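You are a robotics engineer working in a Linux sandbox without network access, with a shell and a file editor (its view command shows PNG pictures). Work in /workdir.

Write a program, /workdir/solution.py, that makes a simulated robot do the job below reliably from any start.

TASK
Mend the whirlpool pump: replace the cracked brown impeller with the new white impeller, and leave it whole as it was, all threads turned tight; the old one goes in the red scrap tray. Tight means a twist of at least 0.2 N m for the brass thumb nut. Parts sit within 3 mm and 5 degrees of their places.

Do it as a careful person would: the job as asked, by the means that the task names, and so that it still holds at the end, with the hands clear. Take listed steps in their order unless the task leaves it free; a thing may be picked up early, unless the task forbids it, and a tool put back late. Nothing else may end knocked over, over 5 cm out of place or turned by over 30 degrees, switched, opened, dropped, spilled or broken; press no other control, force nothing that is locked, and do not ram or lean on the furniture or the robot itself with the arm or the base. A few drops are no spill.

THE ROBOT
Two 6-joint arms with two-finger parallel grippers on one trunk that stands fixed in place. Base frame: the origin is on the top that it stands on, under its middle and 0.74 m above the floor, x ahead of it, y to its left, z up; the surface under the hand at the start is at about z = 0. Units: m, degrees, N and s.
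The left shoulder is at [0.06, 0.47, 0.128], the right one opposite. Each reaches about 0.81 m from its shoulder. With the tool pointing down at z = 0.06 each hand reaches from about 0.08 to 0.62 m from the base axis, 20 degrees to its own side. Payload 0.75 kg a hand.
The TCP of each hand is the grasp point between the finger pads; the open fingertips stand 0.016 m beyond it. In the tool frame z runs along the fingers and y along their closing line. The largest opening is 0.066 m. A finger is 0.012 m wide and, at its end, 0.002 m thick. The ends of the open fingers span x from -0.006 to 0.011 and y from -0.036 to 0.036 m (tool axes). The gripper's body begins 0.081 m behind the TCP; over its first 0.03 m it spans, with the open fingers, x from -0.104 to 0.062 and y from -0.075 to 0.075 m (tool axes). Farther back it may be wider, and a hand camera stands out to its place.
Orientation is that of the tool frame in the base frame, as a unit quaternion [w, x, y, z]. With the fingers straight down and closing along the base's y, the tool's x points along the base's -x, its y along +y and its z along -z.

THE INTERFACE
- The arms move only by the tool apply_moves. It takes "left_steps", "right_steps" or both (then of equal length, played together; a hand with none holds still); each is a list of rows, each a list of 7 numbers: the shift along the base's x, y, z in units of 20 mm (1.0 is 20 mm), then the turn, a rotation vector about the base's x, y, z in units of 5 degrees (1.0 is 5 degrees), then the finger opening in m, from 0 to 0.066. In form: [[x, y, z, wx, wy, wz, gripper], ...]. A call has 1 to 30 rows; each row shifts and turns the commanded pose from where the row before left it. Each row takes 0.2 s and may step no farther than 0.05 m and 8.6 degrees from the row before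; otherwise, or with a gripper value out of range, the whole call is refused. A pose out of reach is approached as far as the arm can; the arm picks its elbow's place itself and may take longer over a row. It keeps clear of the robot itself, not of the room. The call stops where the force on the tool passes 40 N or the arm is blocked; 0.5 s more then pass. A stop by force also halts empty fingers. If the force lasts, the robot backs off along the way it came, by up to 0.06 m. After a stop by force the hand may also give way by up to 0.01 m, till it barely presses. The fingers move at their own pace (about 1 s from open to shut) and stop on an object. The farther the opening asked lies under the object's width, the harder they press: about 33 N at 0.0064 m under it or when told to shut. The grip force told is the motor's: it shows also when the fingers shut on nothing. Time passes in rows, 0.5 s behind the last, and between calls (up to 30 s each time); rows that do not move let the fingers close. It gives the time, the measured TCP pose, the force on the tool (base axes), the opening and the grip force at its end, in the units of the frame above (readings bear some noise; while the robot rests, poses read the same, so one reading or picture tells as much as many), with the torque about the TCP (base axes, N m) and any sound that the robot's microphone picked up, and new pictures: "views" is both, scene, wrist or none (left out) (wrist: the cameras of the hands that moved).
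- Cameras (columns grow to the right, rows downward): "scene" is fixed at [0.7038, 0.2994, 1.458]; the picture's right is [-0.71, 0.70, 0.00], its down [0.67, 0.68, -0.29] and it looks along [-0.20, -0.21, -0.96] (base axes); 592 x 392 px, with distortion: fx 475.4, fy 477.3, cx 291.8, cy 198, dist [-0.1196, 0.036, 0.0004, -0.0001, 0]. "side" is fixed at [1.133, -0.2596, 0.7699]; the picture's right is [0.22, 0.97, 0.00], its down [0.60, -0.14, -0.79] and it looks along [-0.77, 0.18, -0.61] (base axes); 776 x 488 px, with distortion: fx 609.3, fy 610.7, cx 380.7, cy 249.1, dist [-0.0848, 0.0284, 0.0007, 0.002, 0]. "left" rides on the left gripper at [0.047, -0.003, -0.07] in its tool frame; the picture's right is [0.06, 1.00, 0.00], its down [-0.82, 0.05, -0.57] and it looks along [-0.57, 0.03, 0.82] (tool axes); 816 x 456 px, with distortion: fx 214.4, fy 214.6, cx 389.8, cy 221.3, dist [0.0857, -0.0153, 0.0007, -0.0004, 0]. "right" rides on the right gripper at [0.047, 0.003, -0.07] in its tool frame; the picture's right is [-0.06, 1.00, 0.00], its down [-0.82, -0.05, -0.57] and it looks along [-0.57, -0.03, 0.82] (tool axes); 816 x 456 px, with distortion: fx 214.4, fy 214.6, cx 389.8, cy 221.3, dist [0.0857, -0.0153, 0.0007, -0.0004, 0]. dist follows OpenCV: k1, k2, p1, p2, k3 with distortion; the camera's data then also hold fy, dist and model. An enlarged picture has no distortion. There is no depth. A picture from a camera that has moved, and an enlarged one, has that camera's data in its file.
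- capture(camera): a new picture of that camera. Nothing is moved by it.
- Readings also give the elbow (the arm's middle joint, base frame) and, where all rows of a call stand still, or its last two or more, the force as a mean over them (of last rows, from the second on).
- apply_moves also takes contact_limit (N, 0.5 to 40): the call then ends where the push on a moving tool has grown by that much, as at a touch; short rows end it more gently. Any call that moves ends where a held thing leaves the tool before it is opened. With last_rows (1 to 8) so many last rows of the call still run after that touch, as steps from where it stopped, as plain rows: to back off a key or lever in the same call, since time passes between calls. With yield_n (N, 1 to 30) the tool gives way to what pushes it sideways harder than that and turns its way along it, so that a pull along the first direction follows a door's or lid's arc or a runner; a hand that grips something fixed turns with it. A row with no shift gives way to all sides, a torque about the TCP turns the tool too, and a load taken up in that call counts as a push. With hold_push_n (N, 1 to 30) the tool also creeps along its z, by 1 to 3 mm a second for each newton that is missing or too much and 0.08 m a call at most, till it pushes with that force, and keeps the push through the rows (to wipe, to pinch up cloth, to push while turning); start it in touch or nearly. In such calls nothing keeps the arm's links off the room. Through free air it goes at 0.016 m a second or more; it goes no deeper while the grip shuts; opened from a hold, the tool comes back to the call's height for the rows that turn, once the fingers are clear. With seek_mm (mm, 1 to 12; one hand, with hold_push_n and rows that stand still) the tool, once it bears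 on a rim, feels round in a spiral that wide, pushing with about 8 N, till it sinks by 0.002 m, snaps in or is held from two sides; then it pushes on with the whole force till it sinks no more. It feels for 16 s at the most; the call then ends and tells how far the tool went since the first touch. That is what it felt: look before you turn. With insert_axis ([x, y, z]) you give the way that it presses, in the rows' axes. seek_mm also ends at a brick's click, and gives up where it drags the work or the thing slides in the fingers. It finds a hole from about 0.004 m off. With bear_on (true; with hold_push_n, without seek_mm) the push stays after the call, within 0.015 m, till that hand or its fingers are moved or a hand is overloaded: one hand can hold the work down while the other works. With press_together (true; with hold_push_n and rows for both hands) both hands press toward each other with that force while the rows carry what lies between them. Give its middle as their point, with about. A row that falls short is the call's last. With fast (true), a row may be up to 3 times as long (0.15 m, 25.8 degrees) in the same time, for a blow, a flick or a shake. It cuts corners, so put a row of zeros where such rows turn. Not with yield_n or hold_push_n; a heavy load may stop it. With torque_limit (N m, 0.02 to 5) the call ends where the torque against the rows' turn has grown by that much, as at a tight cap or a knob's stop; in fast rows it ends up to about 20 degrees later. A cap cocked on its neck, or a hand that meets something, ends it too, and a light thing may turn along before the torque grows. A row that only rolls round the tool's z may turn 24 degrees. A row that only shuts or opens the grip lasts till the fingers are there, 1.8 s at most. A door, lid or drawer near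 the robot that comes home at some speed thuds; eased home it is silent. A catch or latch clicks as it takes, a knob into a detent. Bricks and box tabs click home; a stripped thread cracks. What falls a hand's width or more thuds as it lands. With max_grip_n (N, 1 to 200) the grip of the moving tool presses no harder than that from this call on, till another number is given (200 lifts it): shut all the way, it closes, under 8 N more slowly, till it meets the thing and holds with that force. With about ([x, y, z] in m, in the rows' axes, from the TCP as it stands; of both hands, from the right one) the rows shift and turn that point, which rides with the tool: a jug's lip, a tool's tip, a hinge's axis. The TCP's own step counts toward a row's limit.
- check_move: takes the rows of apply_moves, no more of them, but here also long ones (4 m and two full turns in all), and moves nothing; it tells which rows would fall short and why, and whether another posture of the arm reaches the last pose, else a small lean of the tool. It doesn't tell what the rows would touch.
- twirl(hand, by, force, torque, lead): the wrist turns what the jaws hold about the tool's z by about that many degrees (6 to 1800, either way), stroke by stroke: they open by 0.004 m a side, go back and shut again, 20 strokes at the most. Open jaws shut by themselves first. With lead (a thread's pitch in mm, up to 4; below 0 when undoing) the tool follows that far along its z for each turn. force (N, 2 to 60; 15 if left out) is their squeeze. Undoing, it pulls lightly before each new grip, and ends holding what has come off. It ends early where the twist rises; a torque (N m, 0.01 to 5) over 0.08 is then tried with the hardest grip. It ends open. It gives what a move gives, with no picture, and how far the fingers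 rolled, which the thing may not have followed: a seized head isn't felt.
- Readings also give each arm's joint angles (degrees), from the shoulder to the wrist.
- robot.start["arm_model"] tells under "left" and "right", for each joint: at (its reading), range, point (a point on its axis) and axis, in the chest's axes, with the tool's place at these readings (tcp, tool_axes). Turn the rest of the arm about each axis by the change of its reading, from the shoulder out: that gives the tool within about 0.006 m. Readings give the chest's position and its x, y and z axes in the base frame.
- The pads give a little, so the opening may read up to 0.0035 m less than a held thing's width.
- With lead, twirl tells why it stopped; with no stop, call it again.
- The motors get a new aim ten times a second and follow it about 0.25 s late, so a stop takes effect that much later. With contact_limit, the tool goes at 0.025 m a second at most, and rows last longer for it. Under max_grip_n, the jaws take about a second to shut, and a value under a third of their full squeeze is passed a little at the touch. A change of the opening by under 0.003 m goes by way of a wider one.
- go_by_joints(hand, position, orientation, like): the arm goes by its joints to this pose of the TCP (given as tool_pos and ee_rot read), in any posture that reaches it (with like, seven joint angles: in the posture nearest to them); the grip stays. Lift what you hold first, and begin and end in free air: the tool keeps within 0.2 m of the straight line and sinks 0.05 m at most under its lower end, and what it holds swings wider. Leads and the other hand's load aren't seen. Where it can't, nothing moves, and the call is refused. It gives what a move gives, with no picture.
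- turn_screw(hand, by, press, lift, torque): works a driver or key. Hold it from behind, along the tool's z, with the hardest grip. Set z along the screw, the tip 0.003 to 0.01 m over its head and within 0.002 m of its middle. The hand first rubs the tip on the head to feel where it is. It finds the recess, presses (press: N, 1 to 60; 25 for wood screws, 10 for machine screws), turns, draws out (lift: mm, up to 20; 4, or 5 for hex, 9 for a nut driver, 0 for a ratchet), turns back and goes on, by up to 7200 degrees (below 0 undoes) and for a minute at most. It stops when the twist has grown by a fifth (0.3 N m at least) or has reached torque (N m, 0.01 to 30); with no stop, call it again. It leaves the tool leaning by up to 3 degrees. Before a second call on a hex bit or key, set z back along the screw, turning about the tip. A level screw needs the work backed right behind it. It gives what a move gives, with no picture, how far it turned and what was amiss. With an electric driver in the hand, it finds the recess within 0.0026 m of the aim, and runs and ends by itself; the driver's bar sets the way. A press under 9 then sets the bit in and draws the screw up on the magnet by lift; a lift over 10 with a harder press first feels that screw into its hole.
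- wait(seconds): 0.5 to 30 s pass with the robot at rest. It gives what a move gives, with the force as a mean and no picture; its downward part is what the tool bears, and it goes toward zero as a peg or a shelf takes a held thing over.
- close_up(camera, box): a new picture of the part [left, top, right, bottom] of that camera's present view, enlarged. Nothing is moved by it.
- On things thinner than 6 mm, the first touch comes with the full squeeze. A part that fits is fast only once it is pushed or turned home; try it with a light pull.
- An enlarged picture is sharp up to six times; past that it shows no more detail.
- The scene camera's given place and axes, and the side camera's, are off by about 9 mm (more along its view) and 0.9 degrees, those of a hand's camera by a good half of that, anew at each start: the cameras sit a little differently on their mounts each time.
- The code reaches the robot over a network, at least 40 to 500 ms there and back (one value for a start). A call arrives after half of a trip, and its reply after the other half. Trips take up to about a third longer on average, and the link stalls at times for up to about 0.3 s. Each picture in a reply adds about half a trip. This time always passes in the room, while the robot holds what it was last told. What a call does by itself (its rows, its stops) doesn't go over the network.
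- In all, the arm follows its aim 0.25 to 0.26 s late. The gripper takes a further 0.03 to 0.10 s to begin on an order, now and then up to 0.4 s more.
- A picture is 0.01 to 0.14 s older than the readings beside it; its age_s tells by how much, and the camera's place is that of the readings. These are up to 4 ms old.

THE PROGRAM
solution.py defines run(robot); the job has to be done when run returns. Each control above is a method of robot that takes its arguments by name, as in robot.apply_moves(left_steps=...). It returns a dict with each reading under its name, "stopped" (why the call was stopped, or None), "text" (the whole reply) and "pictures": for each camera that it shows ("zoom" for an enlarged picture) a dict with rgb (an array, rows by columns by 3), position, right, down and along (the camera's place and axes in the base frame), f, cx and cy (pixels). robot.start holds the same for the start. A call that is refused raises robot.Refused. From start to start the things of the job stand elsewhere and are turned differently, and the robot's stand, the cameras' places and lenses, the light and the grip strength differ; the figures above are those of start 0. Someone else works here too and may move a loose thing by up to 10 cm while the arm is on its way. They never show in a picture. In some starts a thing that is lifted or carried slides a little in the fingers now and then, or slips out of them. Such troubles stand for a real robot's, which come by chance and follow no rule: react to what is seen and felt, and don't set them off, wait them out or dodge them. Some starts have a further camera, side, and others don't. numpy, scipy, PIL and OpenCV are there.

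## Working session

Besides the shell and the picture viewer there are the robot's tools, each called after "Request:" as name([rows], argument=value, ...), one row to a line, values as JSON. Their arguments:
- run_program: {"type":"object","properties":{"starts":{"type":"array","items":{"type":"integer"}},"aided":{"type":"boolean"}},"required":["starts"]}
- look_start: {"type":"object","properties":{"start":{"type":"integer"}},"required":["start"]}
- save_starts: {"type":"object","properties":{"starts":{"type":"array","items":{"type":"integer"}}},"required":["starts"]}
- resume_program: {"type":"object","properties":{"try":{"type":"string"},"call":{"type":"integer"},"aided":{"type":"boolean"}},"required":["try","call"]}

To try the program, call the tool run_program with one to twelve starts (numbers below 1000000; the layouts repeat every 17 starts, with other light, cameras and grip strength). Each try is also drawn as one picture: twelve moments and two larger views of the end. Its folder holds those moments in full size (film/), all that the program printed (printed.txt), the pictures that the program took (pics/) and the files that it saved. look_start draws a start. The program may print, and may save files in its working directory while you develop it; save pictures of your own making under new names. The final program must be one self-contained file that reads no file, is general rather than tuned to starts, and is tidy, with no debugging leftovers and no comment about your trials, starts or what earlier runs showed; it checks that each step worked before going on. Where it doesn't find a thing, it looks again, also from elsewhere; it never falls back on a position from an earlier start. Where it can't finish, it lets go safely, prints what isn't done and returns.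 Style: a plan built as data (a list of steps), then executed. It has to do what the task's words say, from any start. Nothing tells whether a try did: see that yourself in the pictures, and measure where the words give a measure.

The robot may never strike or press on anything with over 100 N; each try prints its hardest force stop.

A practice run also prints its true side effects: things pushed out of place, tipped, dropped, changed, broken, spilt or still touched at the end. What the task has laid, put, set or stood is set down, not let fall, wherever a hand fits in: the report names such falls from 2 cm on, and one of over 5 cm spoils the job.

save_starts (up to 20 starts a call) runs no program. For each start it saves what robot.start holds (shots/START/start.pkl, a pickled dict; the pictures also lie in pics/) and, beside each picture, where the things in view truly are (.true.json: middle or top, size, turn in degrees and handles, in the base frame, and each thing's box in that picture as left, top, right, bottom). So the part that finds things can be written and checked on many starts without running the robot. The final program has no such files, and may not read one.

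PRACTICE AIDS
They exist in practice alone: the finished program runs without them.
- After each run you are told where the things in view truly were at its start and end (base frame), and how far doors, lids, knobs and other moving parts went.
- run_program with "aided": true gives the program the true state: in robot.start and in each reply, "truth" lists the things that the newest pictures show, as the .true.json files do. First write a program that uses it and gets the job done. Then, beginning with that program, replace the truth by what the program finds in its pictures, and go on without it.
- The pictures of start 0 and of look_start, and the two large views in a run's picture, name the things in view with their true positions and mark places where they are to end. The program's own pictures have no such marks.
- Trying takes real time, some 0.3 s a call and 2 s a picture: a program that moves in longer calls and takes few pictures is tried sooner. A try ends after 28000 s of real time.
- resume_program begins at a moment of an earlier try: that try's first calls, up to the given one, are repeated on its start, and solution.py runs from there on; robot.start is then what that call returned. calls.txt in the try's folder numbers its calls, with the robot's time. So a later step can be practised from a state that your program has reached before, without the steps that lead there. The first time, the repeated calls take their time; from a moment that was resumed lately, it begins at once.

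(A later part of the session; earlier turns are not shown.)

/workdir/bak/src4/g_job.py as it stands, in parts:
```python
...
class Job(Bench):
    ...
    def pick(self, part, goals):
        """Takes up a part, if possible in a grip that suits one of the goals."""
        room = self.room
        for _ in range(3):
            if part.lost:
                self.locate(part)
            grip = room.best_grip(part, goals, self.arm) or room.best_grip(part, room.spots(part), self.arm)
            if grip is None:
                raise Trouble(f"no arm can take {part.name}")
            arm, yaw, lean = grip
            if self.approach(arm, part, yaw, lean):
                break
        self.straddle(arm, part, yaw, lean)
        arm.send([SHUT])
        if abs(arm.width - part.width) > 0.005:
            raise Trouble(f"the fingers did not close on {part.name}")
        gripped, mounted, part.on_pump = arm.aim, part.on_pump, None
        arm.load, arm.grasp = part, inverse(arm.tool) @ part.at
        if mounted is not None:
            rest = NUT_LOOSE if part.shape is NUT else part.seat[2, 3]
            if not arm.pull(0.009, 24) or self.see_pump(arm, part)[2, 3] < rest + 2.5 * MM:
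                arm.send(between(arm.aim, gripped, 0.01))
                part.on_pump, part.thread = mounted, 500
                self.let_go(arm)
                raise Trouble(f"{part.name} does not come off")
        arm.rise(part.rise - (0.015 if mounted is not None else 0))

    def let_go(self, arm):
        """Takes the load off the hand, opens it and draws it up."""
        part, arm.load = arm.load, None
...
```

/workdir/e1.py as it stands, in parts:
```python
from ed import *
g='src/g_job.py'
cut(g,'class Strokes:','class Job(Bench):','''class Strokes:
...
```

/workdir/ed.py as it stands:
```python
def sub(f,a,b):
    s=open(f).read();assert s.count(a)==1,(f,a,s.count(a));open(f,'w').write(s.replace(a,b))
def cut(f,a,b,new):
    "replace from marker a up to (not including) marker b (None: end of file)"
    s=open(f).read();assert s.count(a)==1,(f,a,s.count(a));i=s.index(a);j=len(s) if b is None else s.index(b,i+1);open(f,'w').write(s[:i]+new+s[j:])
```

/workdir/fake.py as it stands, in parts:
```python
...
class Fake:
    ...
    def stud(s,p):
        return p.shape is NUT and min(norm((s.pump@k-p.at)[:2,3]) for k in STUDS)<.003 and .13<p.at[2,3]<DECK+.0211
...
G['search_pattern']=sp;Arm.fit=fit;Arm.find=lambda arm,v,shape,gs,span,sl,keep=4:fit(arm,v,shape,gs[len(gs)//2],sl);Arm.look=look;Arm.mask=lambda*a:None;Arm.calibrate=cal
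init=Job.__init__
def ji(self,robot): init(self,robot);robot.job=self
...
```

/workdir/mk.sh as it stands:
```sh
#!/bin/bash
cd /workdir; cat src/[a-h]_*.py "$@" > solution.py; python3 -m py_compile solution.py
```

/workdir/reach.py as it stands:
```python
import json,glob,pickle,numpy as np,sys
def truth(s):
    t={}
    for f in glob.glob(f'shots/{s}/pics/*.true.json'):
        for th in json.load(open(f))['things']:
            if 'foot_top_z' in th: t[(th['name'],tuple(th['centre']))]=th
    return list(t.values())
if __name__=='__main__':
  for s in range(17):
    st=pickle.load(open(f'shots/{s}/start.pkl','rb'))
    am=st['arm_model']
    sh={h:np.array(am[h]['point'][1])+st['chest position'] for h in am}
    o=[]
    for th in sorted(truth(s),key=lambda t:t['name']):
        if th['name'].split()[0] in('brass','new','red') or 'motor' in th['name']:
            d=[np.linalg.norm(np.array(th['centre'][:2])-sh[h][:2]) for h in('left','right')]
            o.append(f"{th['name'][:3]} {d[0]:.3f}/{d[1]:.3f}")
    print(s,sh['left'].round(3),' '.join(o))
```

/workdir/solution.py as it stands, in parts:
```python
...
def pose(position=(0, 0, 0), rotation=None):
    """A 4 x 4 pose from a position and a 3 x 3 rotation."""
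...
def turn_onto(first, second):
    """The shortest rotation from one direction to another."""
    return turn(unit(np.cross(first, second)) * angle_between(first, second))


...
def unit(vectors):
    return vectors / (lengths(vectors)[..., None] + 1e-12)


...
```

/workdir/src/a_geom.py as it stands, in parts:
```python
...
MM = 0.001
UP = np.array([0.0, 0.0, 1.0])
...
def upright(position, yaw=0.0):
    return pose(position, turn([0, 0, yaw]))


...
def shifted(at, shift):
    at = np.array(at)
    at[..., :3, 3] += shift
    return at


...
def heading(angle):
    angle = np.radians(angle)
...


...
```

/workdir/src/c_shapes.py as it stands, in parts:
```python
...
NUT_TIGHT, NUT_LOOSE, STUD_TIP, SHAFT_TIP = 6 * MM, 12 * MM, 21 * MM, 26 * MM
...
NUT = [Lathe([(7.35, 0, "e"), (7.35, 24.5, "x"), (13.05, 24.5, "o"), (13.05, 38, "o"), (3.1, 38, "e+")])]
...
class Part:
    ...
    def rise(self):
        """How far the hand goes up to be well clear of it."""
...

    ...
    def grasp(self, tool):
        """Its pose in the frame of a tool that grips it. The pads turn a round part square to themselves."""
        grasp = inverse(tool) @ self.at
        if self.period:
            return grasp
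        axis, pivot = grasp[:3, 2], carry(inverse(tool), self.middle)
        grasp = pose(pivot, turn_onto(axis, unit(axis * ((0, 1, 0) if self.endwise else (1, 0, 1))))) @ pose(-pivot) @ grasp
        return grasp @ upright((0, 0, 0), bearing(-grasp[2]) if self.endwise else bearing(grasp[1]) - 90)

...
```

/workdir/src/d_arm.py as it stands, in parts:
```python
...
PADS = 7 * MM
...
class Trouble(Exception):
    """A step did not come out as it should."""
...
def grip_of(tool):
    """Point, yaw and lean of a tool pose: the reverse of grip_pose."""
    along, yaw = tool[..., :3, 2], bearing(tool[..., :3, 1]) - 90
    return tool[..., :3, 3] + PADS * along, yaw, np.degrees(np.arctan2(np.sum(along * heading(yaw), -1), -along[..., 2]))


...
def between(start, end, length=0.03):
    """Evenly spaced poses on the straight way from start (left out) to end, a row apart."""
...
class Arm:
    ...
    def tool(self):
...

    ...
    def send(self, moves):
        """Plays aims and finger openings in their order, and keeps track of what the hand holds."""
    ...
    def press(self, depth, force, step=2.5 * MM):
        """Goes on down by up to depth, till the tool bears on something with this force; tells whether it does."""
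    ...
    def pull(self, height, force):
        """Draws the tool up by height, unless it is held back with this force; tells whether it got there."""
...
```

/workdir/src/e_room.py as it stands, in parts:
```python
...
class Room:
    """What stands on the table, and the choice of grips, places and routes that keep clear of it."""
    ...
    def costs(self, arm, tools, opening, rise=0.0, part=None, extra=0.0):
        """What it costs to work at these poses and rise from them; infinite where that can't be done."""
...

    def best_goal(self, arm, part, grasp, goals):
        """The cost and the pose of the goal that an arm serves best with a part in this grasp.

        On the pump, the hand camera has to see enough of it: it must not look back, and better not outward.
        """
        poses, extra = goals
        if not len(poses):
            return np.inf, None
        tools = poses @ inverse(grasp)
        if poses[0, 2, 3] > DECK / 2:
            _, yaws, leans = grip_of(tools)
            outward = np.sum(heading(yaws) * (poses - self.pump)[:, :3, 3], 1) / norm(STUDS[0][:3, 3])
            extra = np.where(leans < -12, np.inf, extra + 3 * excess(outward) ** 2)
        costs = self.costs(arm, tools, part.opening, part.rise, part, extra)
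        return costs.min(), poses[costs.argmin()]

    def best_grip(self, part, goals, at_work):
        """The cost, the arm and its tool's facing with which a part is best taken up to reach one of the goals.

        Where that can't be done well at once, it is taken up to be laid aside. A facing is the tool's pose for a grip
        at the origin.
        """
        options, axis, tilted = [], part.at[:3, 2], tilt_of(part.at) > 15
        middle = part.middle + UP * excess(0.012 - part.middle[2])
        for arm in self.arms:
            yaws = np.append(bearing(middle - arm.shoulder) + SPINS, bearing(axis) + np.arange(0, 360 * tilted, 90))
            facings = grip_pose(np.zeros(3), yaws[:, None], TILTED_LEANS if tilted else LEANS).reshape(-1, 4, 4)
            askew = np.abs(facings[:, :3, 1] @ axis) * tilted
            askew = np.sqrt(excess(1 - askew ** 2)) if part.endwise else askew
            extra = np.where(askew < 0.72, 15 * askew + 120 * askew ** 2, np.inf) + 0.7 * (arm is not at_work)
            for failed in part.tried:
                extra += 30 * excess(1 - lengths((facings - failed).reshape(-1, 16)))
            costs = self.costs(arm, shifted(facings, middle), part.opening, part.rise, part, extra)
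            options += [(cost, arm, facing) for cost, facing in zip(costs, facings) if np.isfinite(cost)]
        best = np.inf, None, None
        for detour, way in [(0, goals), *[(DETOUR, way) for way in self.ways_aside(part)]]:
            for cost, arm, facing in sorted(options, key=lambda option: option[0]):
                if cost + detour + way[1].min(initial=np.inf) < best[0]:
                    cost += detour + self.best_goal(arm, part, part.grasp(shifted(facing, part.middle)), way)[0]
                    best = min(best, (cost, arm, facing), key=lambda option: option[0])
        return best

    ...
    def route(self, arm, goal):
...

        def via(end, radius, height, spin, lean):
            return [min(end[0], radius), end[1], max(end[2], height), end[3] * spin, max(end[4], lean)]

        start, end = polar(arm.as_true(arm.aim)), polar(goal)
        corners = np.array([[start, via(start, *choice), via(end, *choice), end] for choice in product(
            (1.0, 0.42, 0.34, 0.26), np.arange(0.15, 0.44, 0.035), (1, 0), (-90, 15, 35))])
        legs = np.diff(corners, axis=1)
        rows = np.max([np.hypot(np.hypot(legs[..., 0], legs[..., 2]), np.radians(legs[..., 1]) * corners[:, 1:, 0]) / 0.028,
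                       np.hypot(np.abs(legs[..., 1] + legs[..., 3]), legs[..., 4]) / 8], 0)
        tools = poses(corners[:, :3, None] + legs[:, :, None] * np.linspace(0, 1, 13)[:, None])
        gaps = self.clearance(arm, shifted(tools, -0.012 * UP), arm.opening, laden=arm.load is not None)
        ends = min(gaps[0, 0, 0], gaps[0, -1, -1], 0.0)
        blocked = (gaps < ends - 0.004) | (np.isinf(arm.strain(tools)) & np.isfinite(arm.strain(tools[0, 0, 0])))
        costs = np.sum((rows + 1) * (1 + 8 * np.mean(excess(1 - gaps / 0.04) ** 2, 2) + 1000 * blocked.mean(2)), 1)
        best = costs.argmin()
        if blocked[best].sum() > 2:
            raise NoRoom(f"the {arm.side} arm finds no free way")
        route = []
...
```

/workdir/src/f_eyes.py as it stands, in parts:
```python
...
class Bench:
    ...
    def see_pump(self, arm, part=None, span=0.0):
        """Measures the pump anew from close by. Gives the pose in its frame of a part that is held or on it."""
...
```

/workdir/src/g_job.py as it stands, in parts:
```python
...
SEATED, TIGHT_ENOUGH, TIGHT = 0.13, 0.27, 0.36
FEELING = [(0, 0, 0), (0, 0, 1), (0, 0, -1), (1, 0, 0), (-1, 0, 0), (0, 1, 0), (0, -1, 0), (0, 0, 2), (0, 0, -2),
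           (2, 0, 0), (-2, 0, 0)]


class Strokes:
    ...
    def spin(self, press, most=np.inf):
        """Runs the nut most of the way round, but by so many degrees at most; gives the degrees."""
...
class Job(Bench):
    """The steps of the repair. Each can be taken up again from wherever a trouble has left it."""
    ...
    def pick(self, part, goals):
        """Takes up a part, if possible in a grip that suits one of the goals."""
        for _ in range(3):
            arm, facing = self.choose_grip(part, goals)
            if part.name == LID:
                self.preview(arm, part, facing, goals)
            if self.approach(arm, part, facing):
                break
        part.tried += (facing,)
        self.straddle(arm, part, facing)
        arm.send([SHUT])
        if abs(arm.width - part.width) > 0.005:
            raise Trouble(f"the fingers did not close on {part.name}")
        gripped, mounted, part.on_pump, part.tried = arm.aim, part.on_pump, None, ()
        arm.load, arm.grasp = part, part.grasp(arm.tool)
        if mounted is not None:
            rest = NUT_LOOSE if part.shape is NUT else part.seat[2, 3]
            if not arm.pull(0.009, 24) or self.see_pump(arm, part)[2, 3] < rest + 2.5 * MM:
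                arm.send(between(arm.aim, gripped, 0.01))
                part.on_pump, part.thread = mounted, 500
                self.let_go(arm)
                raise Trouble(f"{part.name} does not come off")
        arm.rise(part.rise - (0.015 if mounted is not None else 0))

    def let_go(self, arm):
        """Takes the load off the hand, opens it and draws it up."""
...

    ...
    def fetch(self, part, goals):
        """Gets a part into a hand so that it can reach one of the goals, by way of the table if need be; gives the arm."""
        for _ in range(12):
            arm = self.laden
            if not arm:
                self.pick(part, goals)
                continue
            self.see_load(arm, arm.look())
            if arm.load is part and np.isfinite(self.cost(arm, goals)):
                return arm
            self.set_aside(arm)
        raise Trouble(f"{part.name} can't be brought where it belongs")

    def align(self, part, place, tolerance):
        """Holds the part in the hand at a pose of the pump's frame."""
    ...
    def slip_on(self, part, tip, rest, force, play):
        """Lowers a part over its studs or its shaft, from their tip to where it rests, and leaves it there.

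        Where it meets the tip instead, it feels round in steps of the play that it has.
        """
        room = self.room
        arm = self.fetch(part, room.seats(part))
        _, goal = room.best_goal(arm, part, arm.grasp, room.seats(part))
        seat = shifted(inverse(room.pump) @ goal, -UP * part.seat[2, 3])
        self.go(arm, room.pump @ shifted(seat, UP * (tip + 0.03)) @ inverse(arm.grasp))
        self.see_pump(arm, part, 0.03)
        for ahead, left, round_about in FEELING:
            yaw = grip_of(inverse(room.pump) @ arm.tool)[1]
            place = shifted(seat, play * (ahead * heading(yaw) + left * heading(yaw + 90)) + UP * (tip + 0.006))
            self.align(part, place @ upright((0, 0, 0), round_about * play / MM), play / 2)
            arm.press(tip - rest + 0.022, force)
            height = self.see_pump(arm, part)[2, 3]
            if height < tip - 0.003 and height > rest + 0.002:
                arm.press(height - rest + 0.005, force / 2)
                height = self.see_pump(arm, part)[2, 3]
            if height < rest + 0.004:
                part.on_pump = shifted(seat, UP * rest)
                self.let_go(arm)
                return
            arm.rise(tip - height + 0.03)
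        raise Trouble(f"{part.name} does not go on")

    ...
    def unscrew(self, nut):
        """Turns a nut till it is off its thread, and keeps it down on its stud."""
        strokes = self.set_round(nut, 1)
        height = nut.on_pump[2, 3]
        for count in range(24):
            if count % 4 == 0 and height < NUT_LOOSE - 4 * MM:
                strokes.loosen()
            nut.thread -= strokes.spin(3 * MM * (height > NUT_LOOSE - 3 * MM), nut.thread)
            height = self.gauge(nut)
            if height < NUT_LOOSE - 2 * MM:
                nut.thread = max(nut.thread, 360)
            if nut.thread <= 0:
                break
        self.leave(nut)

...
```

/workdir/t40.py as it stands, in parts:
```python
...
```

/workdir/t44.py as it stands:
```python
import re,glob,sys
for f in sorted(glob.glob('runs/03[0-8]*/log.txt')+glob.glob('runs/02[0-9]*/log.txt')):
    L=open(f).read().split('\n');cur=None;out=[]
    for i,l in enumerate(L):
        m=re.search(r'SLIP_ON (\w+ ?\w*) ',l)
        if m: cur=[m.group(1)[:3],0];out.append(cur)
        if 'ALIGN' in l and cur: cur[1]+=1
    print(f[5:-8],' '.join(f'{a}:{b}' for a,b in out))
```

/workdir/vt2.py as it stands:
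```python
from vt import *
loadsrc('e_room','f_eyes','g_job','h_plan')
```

```bash
cd /workdir && python3 - <<'E'
from ed import *
g='src/g_job.py'
sub(g,'''FEELING = [(0, 0, 0), (0, 0, 1), (0, 0, -1), (1, 0, 0), (-1, 0, 0), (0, 1, 0), (0, -1, 0), (0, 0, 2), (0, 0, -2),
           (2, 0, 0), (-2, 0, 0)]
''','''# The tries to get a part on, in steps of its play: ahead of the hand, to its left, and round the pump's axis.
FEELING = [(0, 0, 0), (0, 0, 1), (0, 0, -1), (1, 0, 0), (-1, 0, 0), (0, 1, 0), (0, -1, 0), (0, 0, 2), (0, 0, -2),
           (1, 0, 1), (-1, 0, -1), (1, 0, -1), (-1, 0, 1), (2, 0, 0), (-2, 0, 0)]
''')
sub(g,'''        gripped, mounted, part.on_pump, part.tried = arm.aim, part.on_pump, None, ()
        arm.load, arm.grasp = part, part.grasp(arm.tool)
        if mounted is not None:
            rest = NUT_LOOSE if part.shape is NUT else part.seat[2, 3]
            if not arm.pull(0.009, 24) or self.see_pump(arm, part)[2, 3] < rest + 2.5 * MM:
                arm.send(between(arm.aim, gripped, 0.01))
                part.on_pump, part.thread = mounted, 500
                self.let_go(arm)
                raise Trouble(f"{part.name} does not come off")
        arm.rise(part.rise - (0.015 if mounted is not None else 0))
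''','''        gripped, mounted, part.on_pump = arm.aim, part.on_pump, None
        arm.load, arm.grasp = part, part.grasp(arm.tool)
        if mounted is not None:
            rest = NUT_LOOSE if part.shape is NUT else part.seat[2, 3]
            held_back = not arm.pull(0.009, 24)
            if held_back or self.see_pump(arm, part)[2, 3] < rest + 2.5 * MM:
                arm.send(between(arm.aim, gripped, 0.01))
                part.on_pump, part.thread = mounted, 400 * (held_back or len(part.tried) > 1)
                self.let_go(arm)
                raise Trouble(f"{part.name} does not come off")
        part.tried = ()
        arm.rise(part.rise - (0.015 if mounted is not None else 0))
''')
sub(g,'''            place = shifted(seat, play * (ahead * heading(yaw) + left * heading(yaw + 90)) + UP * (tip + 0.006))
            self.align(part, place @ upright((0, 0, 0), round_about * play / MM), play / 2)
            arm.press(tip - rest + 0.022, force)
''','''            place = shifted(seat, play * (ahead * heading(yaw) + left * heading(yaw + 90)) + UP * (tip + 0.0065))
            self.align(part, upright((0, 0, 0), round_about * play / MM) @ place, play / 2)
            arm.rise(-2.5 * MM)
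            arm.press(tip - rest + 0.02, force)
''')
sub(g,'''            nut.thread -= strokes.spin(3 * MM * (height > NUT_LOOSE - 3 * MM), nut.thread)
''','''            odd = nut.thread % strokes.sweep
            nut.thread -= strokes.spin(3 * MM * (height > NUT_LOOSE - 3 * MM), odd or nut.thread)
''')
sub(g,'''        """Turns a nut till it is off its thread, and keeps it down on its stud."""
''','''        """Turns a nut till it is off its thread, and keeps it down on its stud. The last stroke is a whole one."""
''')
e='src/e_room.py'
sub(e,"def best_goal(self, arm, part, grasp, goals):","def best_goal(self, arm, part, grasp, goals, margin=0.0):")
sub(e,"costs = self.costs(arm, tools, part.opening, part.rise, part, extra)\n        return costs.min(), poses","costs = self.costs(arm, tools, part.opening, part.rise + margin, part, extra)\n        return costs.min(), poses")
sub(e,'''                    cost += detour + self.best_goal(arm, part, part.grasp(shifted(facing, part.middle)), way)[0]
''','''                    grasp = part.grasp(shifted(facing, part.middle))
                    cost += detour + self.best_goal(arm, part, grasp, way, 0.015)[0]
''')
E
awk 'length>120{print FILENAME": "FNR": "length}' src/*.py; export OMP_NUM_THREADS=1; (python3 fake.py 2 13 15 > /tmp/f1.txt 2>&1 &  python3 fake.py 16 8 0 > /tmp/f2.txt 2>&1; wait); cat /tmp/f1.txt /tmp/f2.txt
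```

```text
src/c_shapes.py: 140: 124
src/d_arm.py: 37: 121
src/e_room.py: 250: 124
src/g_job.py: 235: 123
2 620s calls 259 pics 103 cpu 27 Tr0/320 Gfir:r0,0c2 P(0.06,-0.21) Tl0/320 Gsec:l0,0c1 P(0.27,0.21) Tr2/285 Gthi:r10,-60c6 P(-0.03,-0.15) Gnone Gnone Gnone Gnone Gnone Gnone Gnone Gnone strain@608r[-0.03, -0.15, 0.42, -240.0, 10.0] Gnone strain@609r[-0.03, -0.15, 0.44, -240.0, 10.0] Gnone strain@612r[-0.01, -0.25, 0.48, -240.0, 10.0] ['  no arm can take the cover', '  no arm can take the cover', '  no arm can take the cover', '  no arm can take the cover', '  no arm can take the cover', '  no arm can take the cover', '  no arm can take the cover', '  no arm can take the cover']
13 636s calls 263 pics 103 cpu 38 Tr0/280 Gfir:r0,-30c2 P(0.00,-0.18) Tl0/320 Gsec:l0,0c3 P(0.21,0.18) Tr0/305 Gthi:r0,60c3 P(-0.06,-0.27) Gnone Gnone Gnone Gnone Gnone Gnone Gnone strain@618r[-0.06, -0.27, 0.38, -240.0, 0.0] Gnone strain@619r[-0.06, -0.27, 0.39, -240.0, 0.0] Gnone strain@622r[-0.06, -0.27, 0.44, -240.0, 0.0] Gnone strain@625r[-0.04, -0.31, 0.48, -240.0, 0.0] ['  no arm can take the cover', '  no arm can take the cover', '  no arm can take the cover', '  no arm can take the cover', '  no arm can take the cover', '  no arm can take the cover', '  no arm can take the cover', '  no arm can take the cover']
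15 1465s calls 650 pics 245 cpu 48 Tl0/305 Gfir:l0,-60c3 P(0.15,0.21) Tr0/280 Gsec:r0,30c2 P(0.09,-0.21) Tl0/280 Gthi:l0,30c2 P(0.24,0.21) Gcov:r40,0c15 P(0.63,-0.06) Gbro:r0,0c1 P(0.25,-0.25) Gwhi:l0,15c2 Gcov:r40,0c11 Gfir:l0,0c3 Tl0/305 Gsec:r0,0c1 Tr0/280 Gthi:l0,0c1 Tl0/280 []
16 1376s calls 605 pics 245 cpu 49 Tr0/265 Gfir:r0,15c2 P(-0.06,-0.15) Tr0/300 Gsec:r0,75c4 P(-0.09,-0.24) Tr0/265 Gthi:r10,-30c6 P(0.06,-0.12) Gcov:l20,0c9 P(0.30,0.21) Gbro:l20,0c5 P(0.05,0.22) Gwhi:l30,0c7 Gcov:l20,0c6 Gfir:r0,0c1 Tr0/265 Gsec:r0,0c2 Tr0/300 Gthi:r10,-15c7 Tr0/265 []
8 1406s calls 619 pics 247 cpu 50 Tr0/275 Gfir:r0,30c2 P(0.09,-0.18) Tr0/305 Gsec:r0,-75c3 P(-0.03,-0.18) Tr10/250 Gthi:r20,-15c7 strain@536r[0.36, -0.04, 0.24, -35.02, 0.0] P(0.18,-0.21) Gcov:l20,0c11 P(-0.18,0.12) Gbro:l20,0c5 P(0.10,0.15) Gwhi:r0,0c1 Gcov:l30,0c8 Gfir:r0,0c1 Tr0/275 Gsec:r0,0c2 Tr0/305 Gthi:r20,0c8 Tr10/250 []
0 625s calls 258 pics 101 cpu 66 Tl0/300 Gfir:l0,-75c4 P(0.27,0.27) Tl0/320 Gsec:l0,-15c3 P(-0.18,0.09) Tr7/310 Gthi:r10,30c7 P(0.39,-0.15) Gnone Gnone Gnone Gnone Gnone Gnone Gnone strain@611r[0.35, -0.2, 0.39, 30.0, 10.0] Gnone strain@612r[0.35, -0.2, 0.39, 30.0, 10.0] Gnone strain@615r[0.3, -0.24, 0.44, 30.0, 10.0] Gnone strain@618r[0.23, -0.31, 0.48, 30.0, 10.0] ['  no arm can take the cover', '  no arm can take the cover', '  no arm can take the cover', '  no arm can take the cover', '  no arm can take the cover', '  no arm can take the cover', '  no arm can take the cover', '  no arm can take the cover']
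```

```bash
cd /workdir && ls runs/*/pics 2>/dev/null | head; ls pics | head -50; python3 - <<'E'
import glob
print(len(glob.glob('runs/*/pics/*')))
E
```

```text
a.png
b.png
closed.png
cov.png
m_scene0.png
m_scene9.png
m_side0.png
m_side9.png
open.png
0
```

```bash
cd /workdir && python3 - <<'E'
from ed import *
sub('fake.py',"init=Job.__init__","""_mt=Room.map_table
def mt(s,view,camera):
    t=view.tints;w=t['wood'].astype(np.uint8);pts=np.argwhere(cv2.erode(w,np.ones((5,5),np.uint8)))[:,::-1];h=np.zeros_like(w);cv2.fillConvexPoly(h,cv2.convexHull(pts.astype(np.int32)),1)
    t['wood']=t['wood']|(cv2.dilate(t['dark'].astype(np.uint8),np.ones((7,7),np.uint8))&h>0);_mt(s,view,camera)
Room.map_table=mt
init=Job.__init__""")
E
export OMP_NUM_THREADS=1; (python3 fake.py 2 13 1 3 > /tmp/f1.txt 2>&1 &  python3 fake.py 0 5 7 10 > /tmp/f2.txt 2>&1; wait); cat /tmp/f1.txt /tmp/f2.txt
```

```text
2 1402s calls 614 pics 239 cpu 50 Tr0/320 Gfir:r0,0c1 P(0.12,-0.15) Tl0/320 gap4 gap2 Gsec:l0,0c1 P(0.27,0.21) Tr2/285 Gthi:r10,-60c6 P(0.06,-0.24) Gcov:r10,0c6 P(-0.09,-0.18) Gbro:l10,0c4 P(0.06,0.20) Gwhi:l10,15c4 Gcov:r10,0c4 Gfir:r0,0c1 Tr0/320 Gsec:l0,0c1 Tl0/320 Gthi:r10,0c8 Tr2/285 []
13 1440s calls 627 pics 241 cpu 51 Tr0/280 Gfir:r0,-30c2 P(0.00,-0.18) Tl0/320 Gsec:l0,0c1 P(0.36,0.06) Tr0/305 Gthi:r0,60c2 P(0.36,-0.15) Gcov:l10,0c8 P(0.33,0.21) Gbro:l10,0c3 P(0.09,0.26) Gwhi:r20,0c6 Gcov:l20,0c6 Gfir:r0,-0c1 Tr0/280 Gsec:l0,0c1 Tl0/320 Gthi:r0,0c2 Tr0/305 []
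1 1360s calls 600 pics 241 cpu 43 Tl0/300 Gfir:l0,-75c3 P(0.27,0.27) Tl0/265 Gsec:l0,-15c2 P(0.36,0.27) Tl10/320 Gthi:l20,15c6 P(0.15,-0.12) Gcov:l0,0c6 P(-0.15,0.15) Gbro:l0,0c0 P(0.07,0.19) Gwhi:r30,0c8 Gcov:l0,0c2 Gfir:l0,0c2 Tl0/300 Gsec:l0,0c1 Tl0/265 Gthi:l20,0c8 Tl10/320 []
3 1406s calls 619 pics 247 cpu 49 Tr0/275 Gfir:r0,30c2 P(0.09,-0.21) Tr0/305 Gsec:r0,-75c3 P(-0.03,-0.18) Tr5/255 Gthi:r10,-30c5 P(0.18,-0.24) Gcov:l20,0c9 P(-0.21,0.12) Gbro:l10,0c3 P(0.07,0.16) Gwhi:r10,-15c3 Gcov:l20,0c6 Gfir:r0,0c1 Tr0/275 Gsec:r0,0c1 Tr0/305 Gthi:r10,0c7 Tr5/255 []
0 1416s calls 613 pics 237 cpu 51 Tl0/300 Gfir:r0,-30c3 P(0.15,-0.09) Tl0/320 Gsec:l0,-15c2 P(0.27,0.27) Tr7/310 Gthi:r10,30c6 P(0.42,-0.15) Gcov:l0,0c6 P(-0.15,0.12) Gbro:l0,0c1 P(0.10,0.16) Gwhi:r40,0c11 Gcov:l10,0c4 Gfir:r0,15c3 Tl0/300 Gsec:l0,0c1 Tl0/320 Gthi:r20,0c8 Tr7/310 []
5 1628s calls 759 pics 259 cpu 45 Tl2/300 Gfir:l10,-30c6 P(0.54,0.18) Tl0/265 Gsec:l0,-15c1 P(0.21,-0.03) Tl20/70 strain@390l[0.43, 0.03, 0.22, -82.92, 16.84] Gthi:l30,0c8 strain@628l[0.44, 0.03, 0.23, -79.48, 18.83] P(0.45,0.27) Gcov:l10,0c6 P(0.30,0.30) Gbro:l0,0c2 P(0.05,0.23) Gwhi:r30,0c10 Gcov:l10,0c5 Gfir:l10,0c5 Tl2/300 Gsec:l0,0c1 Tl0/265 Gthi:l30,0c10 Tl20/70 strain@1293l[0.43, 0.03, 0.22, -16.25, 16.84] []
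7 1424s calls 631 pics 239 cpu 47 Tl0/305 Gfir:l0,60c2 P(0.30,0.24) Tl0/285 Gsec:l0,-45c2 P(0.21,0.30) Tr5/300 Gthi:r10,30c5 P(0.33,-0.15) Gcov:l10,0c7 P(-0.15,0.12) Gbro:l0,0c1 P(0.09,0.15) Gwhi:r30,-0c7 Gcov:l10,0c4 Gfir:l0,0c2 Tl0/305 Gsec:l0,0c1 Tl0/285 Gthi:r10,0c6 Tr5/300 []
10 1521s calls 686 pics 263 cpu 42 Tl0/305 Gfir:l0,75c3 P(0.48,0.21) Tl0/275 Gsec:l0,-30c1 P(0.33,0.27) Tl15/100 gap1 Gthi:l20,0c6 strain@581l[0.38, 0.02, 0.24, -103.35, 12.46] P(0.54,0.12) Gcov:l0,0c5 P(-0.24,0.24) Gbro:l0,0c1 P(0.04,0.21) Gwhi:r30,0c9 Gcov:l0,0c3 Gfir:l0,0c2 Tl0/305 Gsec:l0,0c1 Tl0/275 Gthi:l20,0c9 Tl15/100 strain@1263l[0.38, 0.02, 0.22, -5.45, 9.92] []
```

```bash
cd /workdir && python3 - <<'E'
from ed import *
sub('src/c_shapes.py','''        grasp = pose(pivot, turn_onto(axis, unit(axis * ((0, 1, 0) if self.endwise else (1, 0, 1))))) @ pose(-pivot) @ grasp
''','''        square = unit(axis * ((0, 1, 0) if self.endwise else (1, 0, 1)))
        grasp = pose(pivot, turn_onto(axis, square)) @ pose(-pivot) @ grasp
''')
sub('src/d_arm.py','''    return tool[..., :3, 3] + PADS * along, yaw, np.degrees(np.arctan2(np.sum(along * heading(yaw), -1), -along[..., 2]))
''','''    lean = np.degrees(np.arctan2(np.sum(along * heading(yaw), -1), -along[..., 2]))
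    return tool[..., :3, 3] + PADS * along, yaw, lean
''')
sub('src/e_room.py','''        rows = np.max([np.hypot(np.hypot(legs[..., 0], legs[..., 2]), np.radians(legs[..., 1]) * corners[:, 1:, 0]) / 0.028,
                       np.hypot(np.abs(legs[..., 1] + legs[..., 3]), legs[..., 4]) / 8], 0)
''','''        shifts = np.hypot(np.hypot(legs[..., 0], legs[..., 2]), np.radians(legs[..., 1]) * corners[:, 1:, 0])
        rows = np.maximum(shifts / 0.028, np.hypot(legs[..., 1] + legs[..., 3], legs[..., 4]) / 8)
''')
sub('src/g_job.py','''"""Gets a part into a hand so that it can reach one of the goals, by way of the table if need be; gives the arm."""''','''"""Gives an arm that holds the part so that it can reach one of the goals; regrips on the table if need be."""''')
E
./mk.sh; awk 'length>120{print FILENAME": "FNR": "length}' solution.py; python3 -m pyflakes solution.py 2>&1 | head; python3 - <<'E'
import ast,re,collections
s=open('/workdir/solution.py').read();t=ast.parse(s)
names=set()
for n in ast.walk(t):
    if isinstance(n,(ast.FunctionDef,ast.ClassDef)): names.add(n.name)
    if isinstance(n,ast.Name) and isinstance(n.ctx,ast.Store): names.add(n.id)
    if isinstance(n,ast.Attribute) and isinstance(n.ctx,ast.Store): names.add(n.attr)
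    if isinstance(n,ast.alias): names.add(n.asname or n.name)
    if isinstance(n,ast.arg): names.add(n.arg)
print([n for n in names if len(re.findall(r'\b'+n+r'\b',s))<2])
print(re.findall(r'\n\n\n\n+',s).__len__())
E
head -30 solution.py
```

```text
python3.13: No module named pyflakes
[]
0
from contextlib import suppress
from copy import copy
from dataclasses import dataclass
from functools import cached_property, partial
from itertools import product

import cv2
import numpy as np
from scipy.spatial import ConvexHull
from scipy.spatial.transform import Rotation

MM = 0.001
UP = np.array([0.0, 0.0, 1.0])


# ---------------------------------------------------------------- poses

def pose(position=(0, 0, 0), rotation=None):
    """A 4 x 4 pose from a position and a 3 x 3 rotation."""
    matrix = np.eye(4)
    matrix[:3, 3] = position
    if rotation is not None:
        matrix[:3, :3] = rotation
    return matrix


def turn(vector):
    """The rotation matrix of a rotation vector given in degrees."""
    return cv2.Rodrigues(np.radians(np.asarray(vector, float)))[0]
```

```bash
cd /workdir && ./mk.sh exp/dev.py && echo ok
```

```text
ok
```

Request:
run_program(starts=[183,185,186,189], aided=true)

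```text
start 183: the program ran to its end; ended at 1397 s after 931 calls; force stops 0; side effects: none; picture: runs/039_start183/film.png
truly, at the start (base frame, m): pump motor middle [0.191, -0.05, 0.081], turned 123.0 degrees; pump cover middle [0.192, -0.05, 0.167], turned 123.0 degrees; new white impeller middle [0.472, -0.052, 0.016], turned -157.0 degrees; brass thumb nut middle [0.126, -0.093, 0.16], turned 123.0 degrees; brass thumb nut middle [0.254, -0.096, 0.16], turned 123.0 degrees; brass thumb nut middle [0.173, 0.026, 0.16], turned 123.0 degrees; cracked brown impeller middle [0.191, -0.05, 0.155], turned 123.0 degrees; scrap top [0.089, 0.254, 0.004], turned 137.0 degrees; pump leaflet middle [0.386, -0.376, 0.133], turned 138.0 degrees; red scrap tray middle [0.089, 0.254, 0.015], turned 137.0 degrees; green spares tray middle [0.525, -0.188, 0.007], turned 149.0 degrees
truly, at the end (base frame, m): pump motor middle [0.191, -0.05, 0.081], turned 124.0 degrees; pump cover middle [0.191, -0.051, 0.167], turned 124.0 degrees; new white impeller middle [0.191, -0.05, 0.155], turned -116.0 degrees; brass thumb nut middle [0.126, -0.093, 0.16], turned -50.0 degrees; brass thumb nut middle [0.254, -0.096, 0.16], turned -43.0 degrees; brass thumb nut middle [0.173, 0.026, 0.16], turned -59.0 degrees; cracked brown impeller middle [0.109, 0.24, 0.02], turned 130.0 degrees; scrap top [0.089, 0.253, 0.004], turned 137.0 degrees; pump leaflet middle [0.386, -0.376, 0.133], turned 138.0 degrees; yellow t-shirt middle [0.277, -0.573, 0.034]; red scrap tray middle [0.089, 0.253, 0.015], turned 137.0 degrees
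find the pump and the things round it
unscrew the first nut and lay it aside
unscrew the second nut and lay it aside
unscrew the third nut and lay it aside
lift the cover off and lay it aside
pull the brown impeller off and put it in the red tray
push the white impeller onto the shaft
put the cover back
screw the first nut on tight
screw the second nut on tight
screw the third nut on tight
take the hands away
The pump is mended.
sim 1396.7 real 2668 cpu 116

start 185: the program ran to its end; ended at 1443 s after 942 calls; force stops 0; side effects: none; picture: runs/039_start185/film.png
truly, at the start (base frame, m): pump motor middle [0.217, -0.006, 0.081], turned -51.0 degrees; pump cover middle [0.217, -0.006, 0.167], turned -51.0 degrees; new white impeller middle [0.261, 0.325, 0.02], turned -167.0 degrees; brass thumb nut middle [0.278, 0.043, 0.16], turned -51.0 degrees; brass thumb nut middle [0.15, 0.034, 0.16], turned -51.0 degrees; brass thumb nut middle [0.242, -0.08, 0.16], turned -51.0 degrees; cracked brown impeller middle [0.217, -0.006, 0.155], turned -51.0 degrees; scrap top [0.25, -0.247, 0.004], turned -93.0 degrees; pump leaflet middle [0.449, 0.38, 0.133], turned -93.0 degrees; red scrap tray middle [0.25, -0.247, 0.015], turned -93.0 degrees; green spares tray middle [0.236, 0.345, 0.007], turned -97.0 degrees
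truly, at the end (base frame, m): pump motor middle [0.217, -0.006, 0.081], turned -51.0 degrees; pump cover middle [0.218, -0.006, 0.167], turned -51.0 degrees; new white impeller middle [0.217, -0.006, 0.155], turned 129.0 degrees; brass thumb nut middle [0.278, 0.043, 0.16], turned 116.0 degrees; brass thumb nut middle [0.151, 0.035, 0.16], turned 144.0 degrees; brass thumb nut middle [0.242, -0.08, 0.16], turned 126.0 degrees; cracked brown impeller middle [0.248, -0.243, 0.02], turned -77.0 degrees; scrap top [0.25, -0.247, 0.004], turned -93.0 degrees; pump leaflet middle [0.449, 0.38, 0.133], turned -93.0 degrees; green spares tray middle [0.236, 0.345, 0.007], turned -97.0 degrees; red scrap tray middle [0.25, -0.247, 0.015], turned -93.0 degrees
find the pump and the things round it
unscrew the first nut and lay it aside
unscrew the second nut and lay it aside
unscrew the third nut and lay it aside
lift the cover off and lay it aside
pull the brown impeller off and put it in the red tray
push the white impeller onto the shaft
put the cover back
screw the first nut on tight
screw the second nut on tight
screw the third nut on tight
take the hands away
The pump is mended.
sim 1443.4 real 2716 cpu 118

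start 186: the program ran to its end; ended at 1570 s after 1020 calls; force stops 0; side effects: none; picture: runs/039_start186/film.png
truly, at the start (base frame, m): pump motor middle [0.26, -0.054, 0.081], turned 176.0 degrees; pump cover middle [0.26, -0.054, 0.167], turned 176.0 degrees; new white impeller middle [0.508, -0.018, 0.016], turned -156.0 degrees; brass thumb nut middle [0.254, -0.132, 0.16], turned 176.0 degrees; brass thumb nut middle [0.335, -0.033, 0.16], turned 176.0 degrees; brass thumb nut middle [0.189, -0.022, 0.16], turned 176.0 degrees; cracked brown impeller middle [0.26, -0.054, 0.155], turned 176.0 degrees; scrap top [0.05, 0.215, 0.004], turned 104.0 degrees; red scrap tray middle [0.05, 0.215, 0.015], turned 104.0 degrees; green spares tray middle [0.514, -0.182, 0.007], turned 139.0 degrees; pump leaflet middle [0.448, -0.39, 0.133], turned 135.0 degrees
truly, at the end (base frame, m): pump motor middle [0.261, -0.056, 0.081], turned 175.0 degrees; pump cover middle [0.261, -0.056, 0.167], turned 176.0 degrees; new white impeller middle [0.261, -0.056, 0.155], turned 176.0 degrees; brass thumb nut middle [0.254, -0.134, 0.16], turned 10.0 degrees; brass thumb nut middle [0.336, -0.036, 0.16], turned 154.0 degrees; brass thumb nut middle [0.19, -0.023, 0.16], turned -154.0 degrees; cracked brown impeller middle [0.056, 0.209, 0.02], turned 164.0 degrees; scrap top [0.05, 0.215, 0.004], turned 104.0 degrees; pump leaflet middle [0.448, -0.39, 0.133], turned 135.0 degrees; yellow t-shirt middle [0.277, -0.573, 0.034]
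find the pump and the things round it
unscrew the first nut and lay it aside
unscrew the second nut and lay it aside
unscrew the third nut and lay it aside
lift the cover off and lay it aside
pull the brown impeller off and put it in the red tray
push the white impeller onto the shaft
put the cover back
screw the first nut on tight
screw the second nut on tight
screw the third nut on tight
take the hands away
The pump is mended.
sim 1569.7 real 3006 cpu 112

start 189: the program ran to its end; ended at 1503 s after 892 calls; force stops 0; side effects: none; picture: runs/039_start189/film.png
truly, at the start (base frame, m): pump motor middle [0.277, -0.017, 0.081], turned 147.0 degrees; pump cover middle [0.277, -0.016, 0.167], turned 147.0 degrees; new white impeller middle [0.404, 0.173, 0.016], turned 73.0 degrees; brass thumb nut middle [0.234, -0.082, 0.16], turned 147.0 degrees; brass thumb nut middle [0.353, -0.035, 0.16], turned 147.0 degrees; brass thumb nut middle [0.23, 0.045, 0.16], turned 147.0 degrees; cracked brown impeller middle [0.277, -0.017, 0.155], turned 147.0 degrees; scrap top [0.063, 0.2, 0.004], turned 169.0 degrees; red scrap tray middle [0.063, 0.2, 0.015], turned 169.0 degrees; green spares tray middle [0.546, -0.201, 0.007], turned 124.0 degrees; pump leaflet middle [0.428, -0.406, 0.133], turned 140.0 degrees
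truly, at the end (base frame, m): pump motor middle [0.277, -0.018, 0.081], turned 147.0 degrees; pump cover middle [0.277, -0.018, 0.167], turned 147.0 degrees; new white impeller middle [0.277, -0.018, 0.155], turned 28.0 degrees; brass thumb nut middle [0.234, -0.083, 0.16], turned -14.0 degrees; brass thumb nut middle [0.353, -0.036, 0.16], turned 113.0 degrees; brass thumb nut middle [0.231, 0.045, 0.16], turned -36.0 degrees; cracked brown impeller middle [0.068, 0.191, 0.02], turned 129.0 degrees; scrap top [0.063, 0.2, 0.004], turned 169.0 degrees; pump leaflet middle [0.428, -0.406, 0.133], turned 140.0 degrees; yellow t-shirt middle [0.277, -0.573, 0.034]
find the pump and the things round it
unscrew the first nut and lay it aside
unscrew the second nut and lay it aside
unscrew the third nut and lay it aside
lift the cover off and lay it aside
pull the brown impeller off and put it in the red tray
push the white impeller onto the shaft
put the cover back
screw the first nut on tight
screw the second nut on tight
screw the third nut on tight
take the hands away
The pump is mended.
sim 1503.2 real 2758 cpu 110
```

```bash
cd /workdir && python3 t40.py 039; python3 t44.py | tail -4; grep -c TROUBLE runs/039*/log.txt
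```

```text
039_start183 631 dz 31.0 dxy 0.3 0.5 l-0 g33 True 0.01 0.21 0.24 0.31 0.36 0.40 w 25.9 25.9
039_start183 782 dz 30.4 dxy -0.5 0.0 l-1 g33 True -0.00 0.37 0.45 w 25.2 25.2
039_start183 916 dz 30.9 dxy 0.7 0.3 l-1 g33 True -0.00 0.26 0.16 0.05 0.24 0.36 0.35 0.43 w 26.1 25.1
039_start185 637 dz 34.9 dxy 0.8 -0.6 l-0 g34 True -0.05 0.13 0.20 0.24 0.27 0.32 0.31 0.40 w 25.5 25.0
039_start185 786 dz 31.4 dxy 0.4 -0.5 l-1 g33 True 0.02 0.37 0.42 w 26.0 26.0
039_start185 930 dz 34.4 dxy -1.5 1.2 l-2 g33 True 0.03 0.26 0.30 0.37 0.39 0.42 w 25.2 24.9
039_start186 645 dz 29.6 dxy -0.1 -0.3 l-0 g33 True -0.02 0.22 0.26 0.27 0.25 0.07 0.13 0.16 0.26 0.33 0.33 0.42 w 26.2 24.9
039_start186 816 dz 31.5 dxy 0.7 0.9 l-2 g33 True 0.02 0.43 w 26.0 26.0
039_start186 997 dz 34.7 dxy 1.5 -0.5 l-0 g32 True 0.07 0.20 0.19 0.07 0.10 0.19 0.28 0.33 0.32 0.35 0.43 w 26.5 25.6
039_start189 605 dz 31.3 dxy -0.1 -0.5 l-1 g33 True -0.01 0.19 0.15 0.12 0.15 0.21 0.28 0.26 0.36 0.36 0.36 0.42 w 26.0 25.2
039_start189 739 dz 34.4 dxy 0.4 -1.4 l-1 g33 True -0.03 0.19 0.28 0.20 0.11 0.16 0.29 0.29 0.34 0.39 w 26.0 25.0
039_start189 880 dz 30.6 dxy -0.1 -0.8 l2 g33 True 0.03 0.34 0.37 0.45 w 25.1 25.3
038_start172 whi:1 cov:3 fir:1 sec:1 thi:2
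038_start178 whi:1 cov:1 fir:1 sec:1 thi:1
038_start181 whi:1 cov:3 fir:1 sec:1 thi:1
038_start182 whi:1 cov:1 fir:11 fir:5 sec:1 thi:0 thi:1
runs/039_start183/log.txt:0
runs/039_start185/log.txt:0
runs/039_start186/log.txt:0
runs/039_start189/log.txt:0
```

View /workdir/runs/039_start186/film.png

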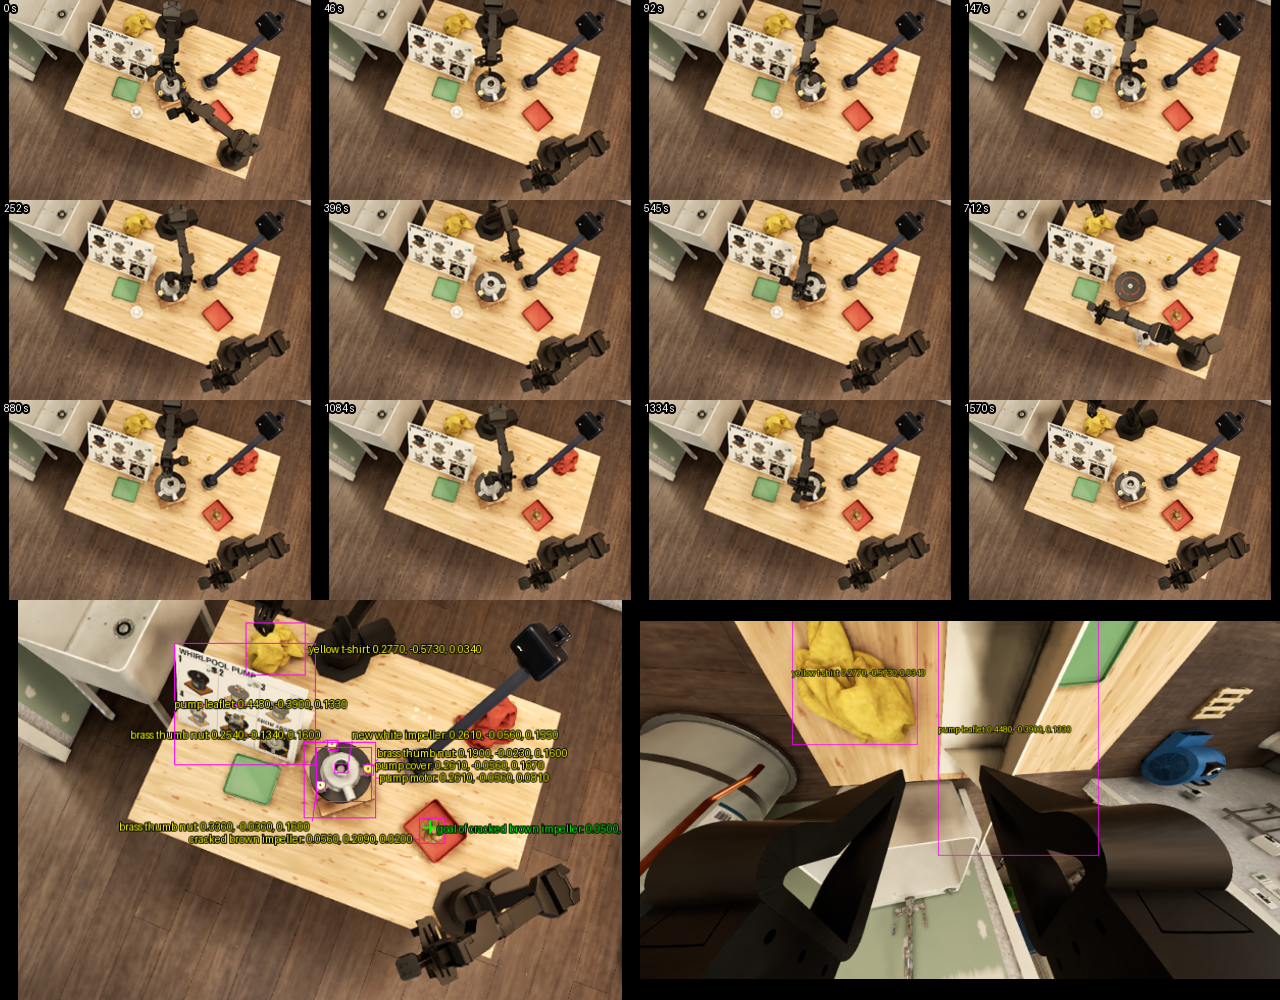

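```bash
cd /workdir && for r in 039_start183 039_start186 039_start189 039_start185; do echo == $r; awk '/ SCRAP /{f=1} /FIT_IMPELLER/{f=0} f' runs/$r/log.txt | awk '/SEE_TRAY/{g=1} g' | grep -v "twist" | sed 's/  */ /g' | grep -v ">. 1 " | cut -c1-125 | head -24; done; grep -h "pattern red" runs/039_start183/log.txt
```

```text
== 039_start183
== 039_start186
== 039_start189
== 039_start185
   4   11.1  pattern red 3 1.00 [94.0 240.7 0.0] y137.5 ax(0.0,0.0)
  10   27.8  pattern red 3 1.00 [90.9 240.2 0.0] y137.3 ax(0.0,0.0)
 410  643.0  pattern red 3 0.83 [112.0 240.9 0.0] y47.1 ax(0.0,0.0)
 426  661.6  pattern red 3 0.86 [88.2 256.6 0.0] y138.8 ax(0.0,0.0)
```

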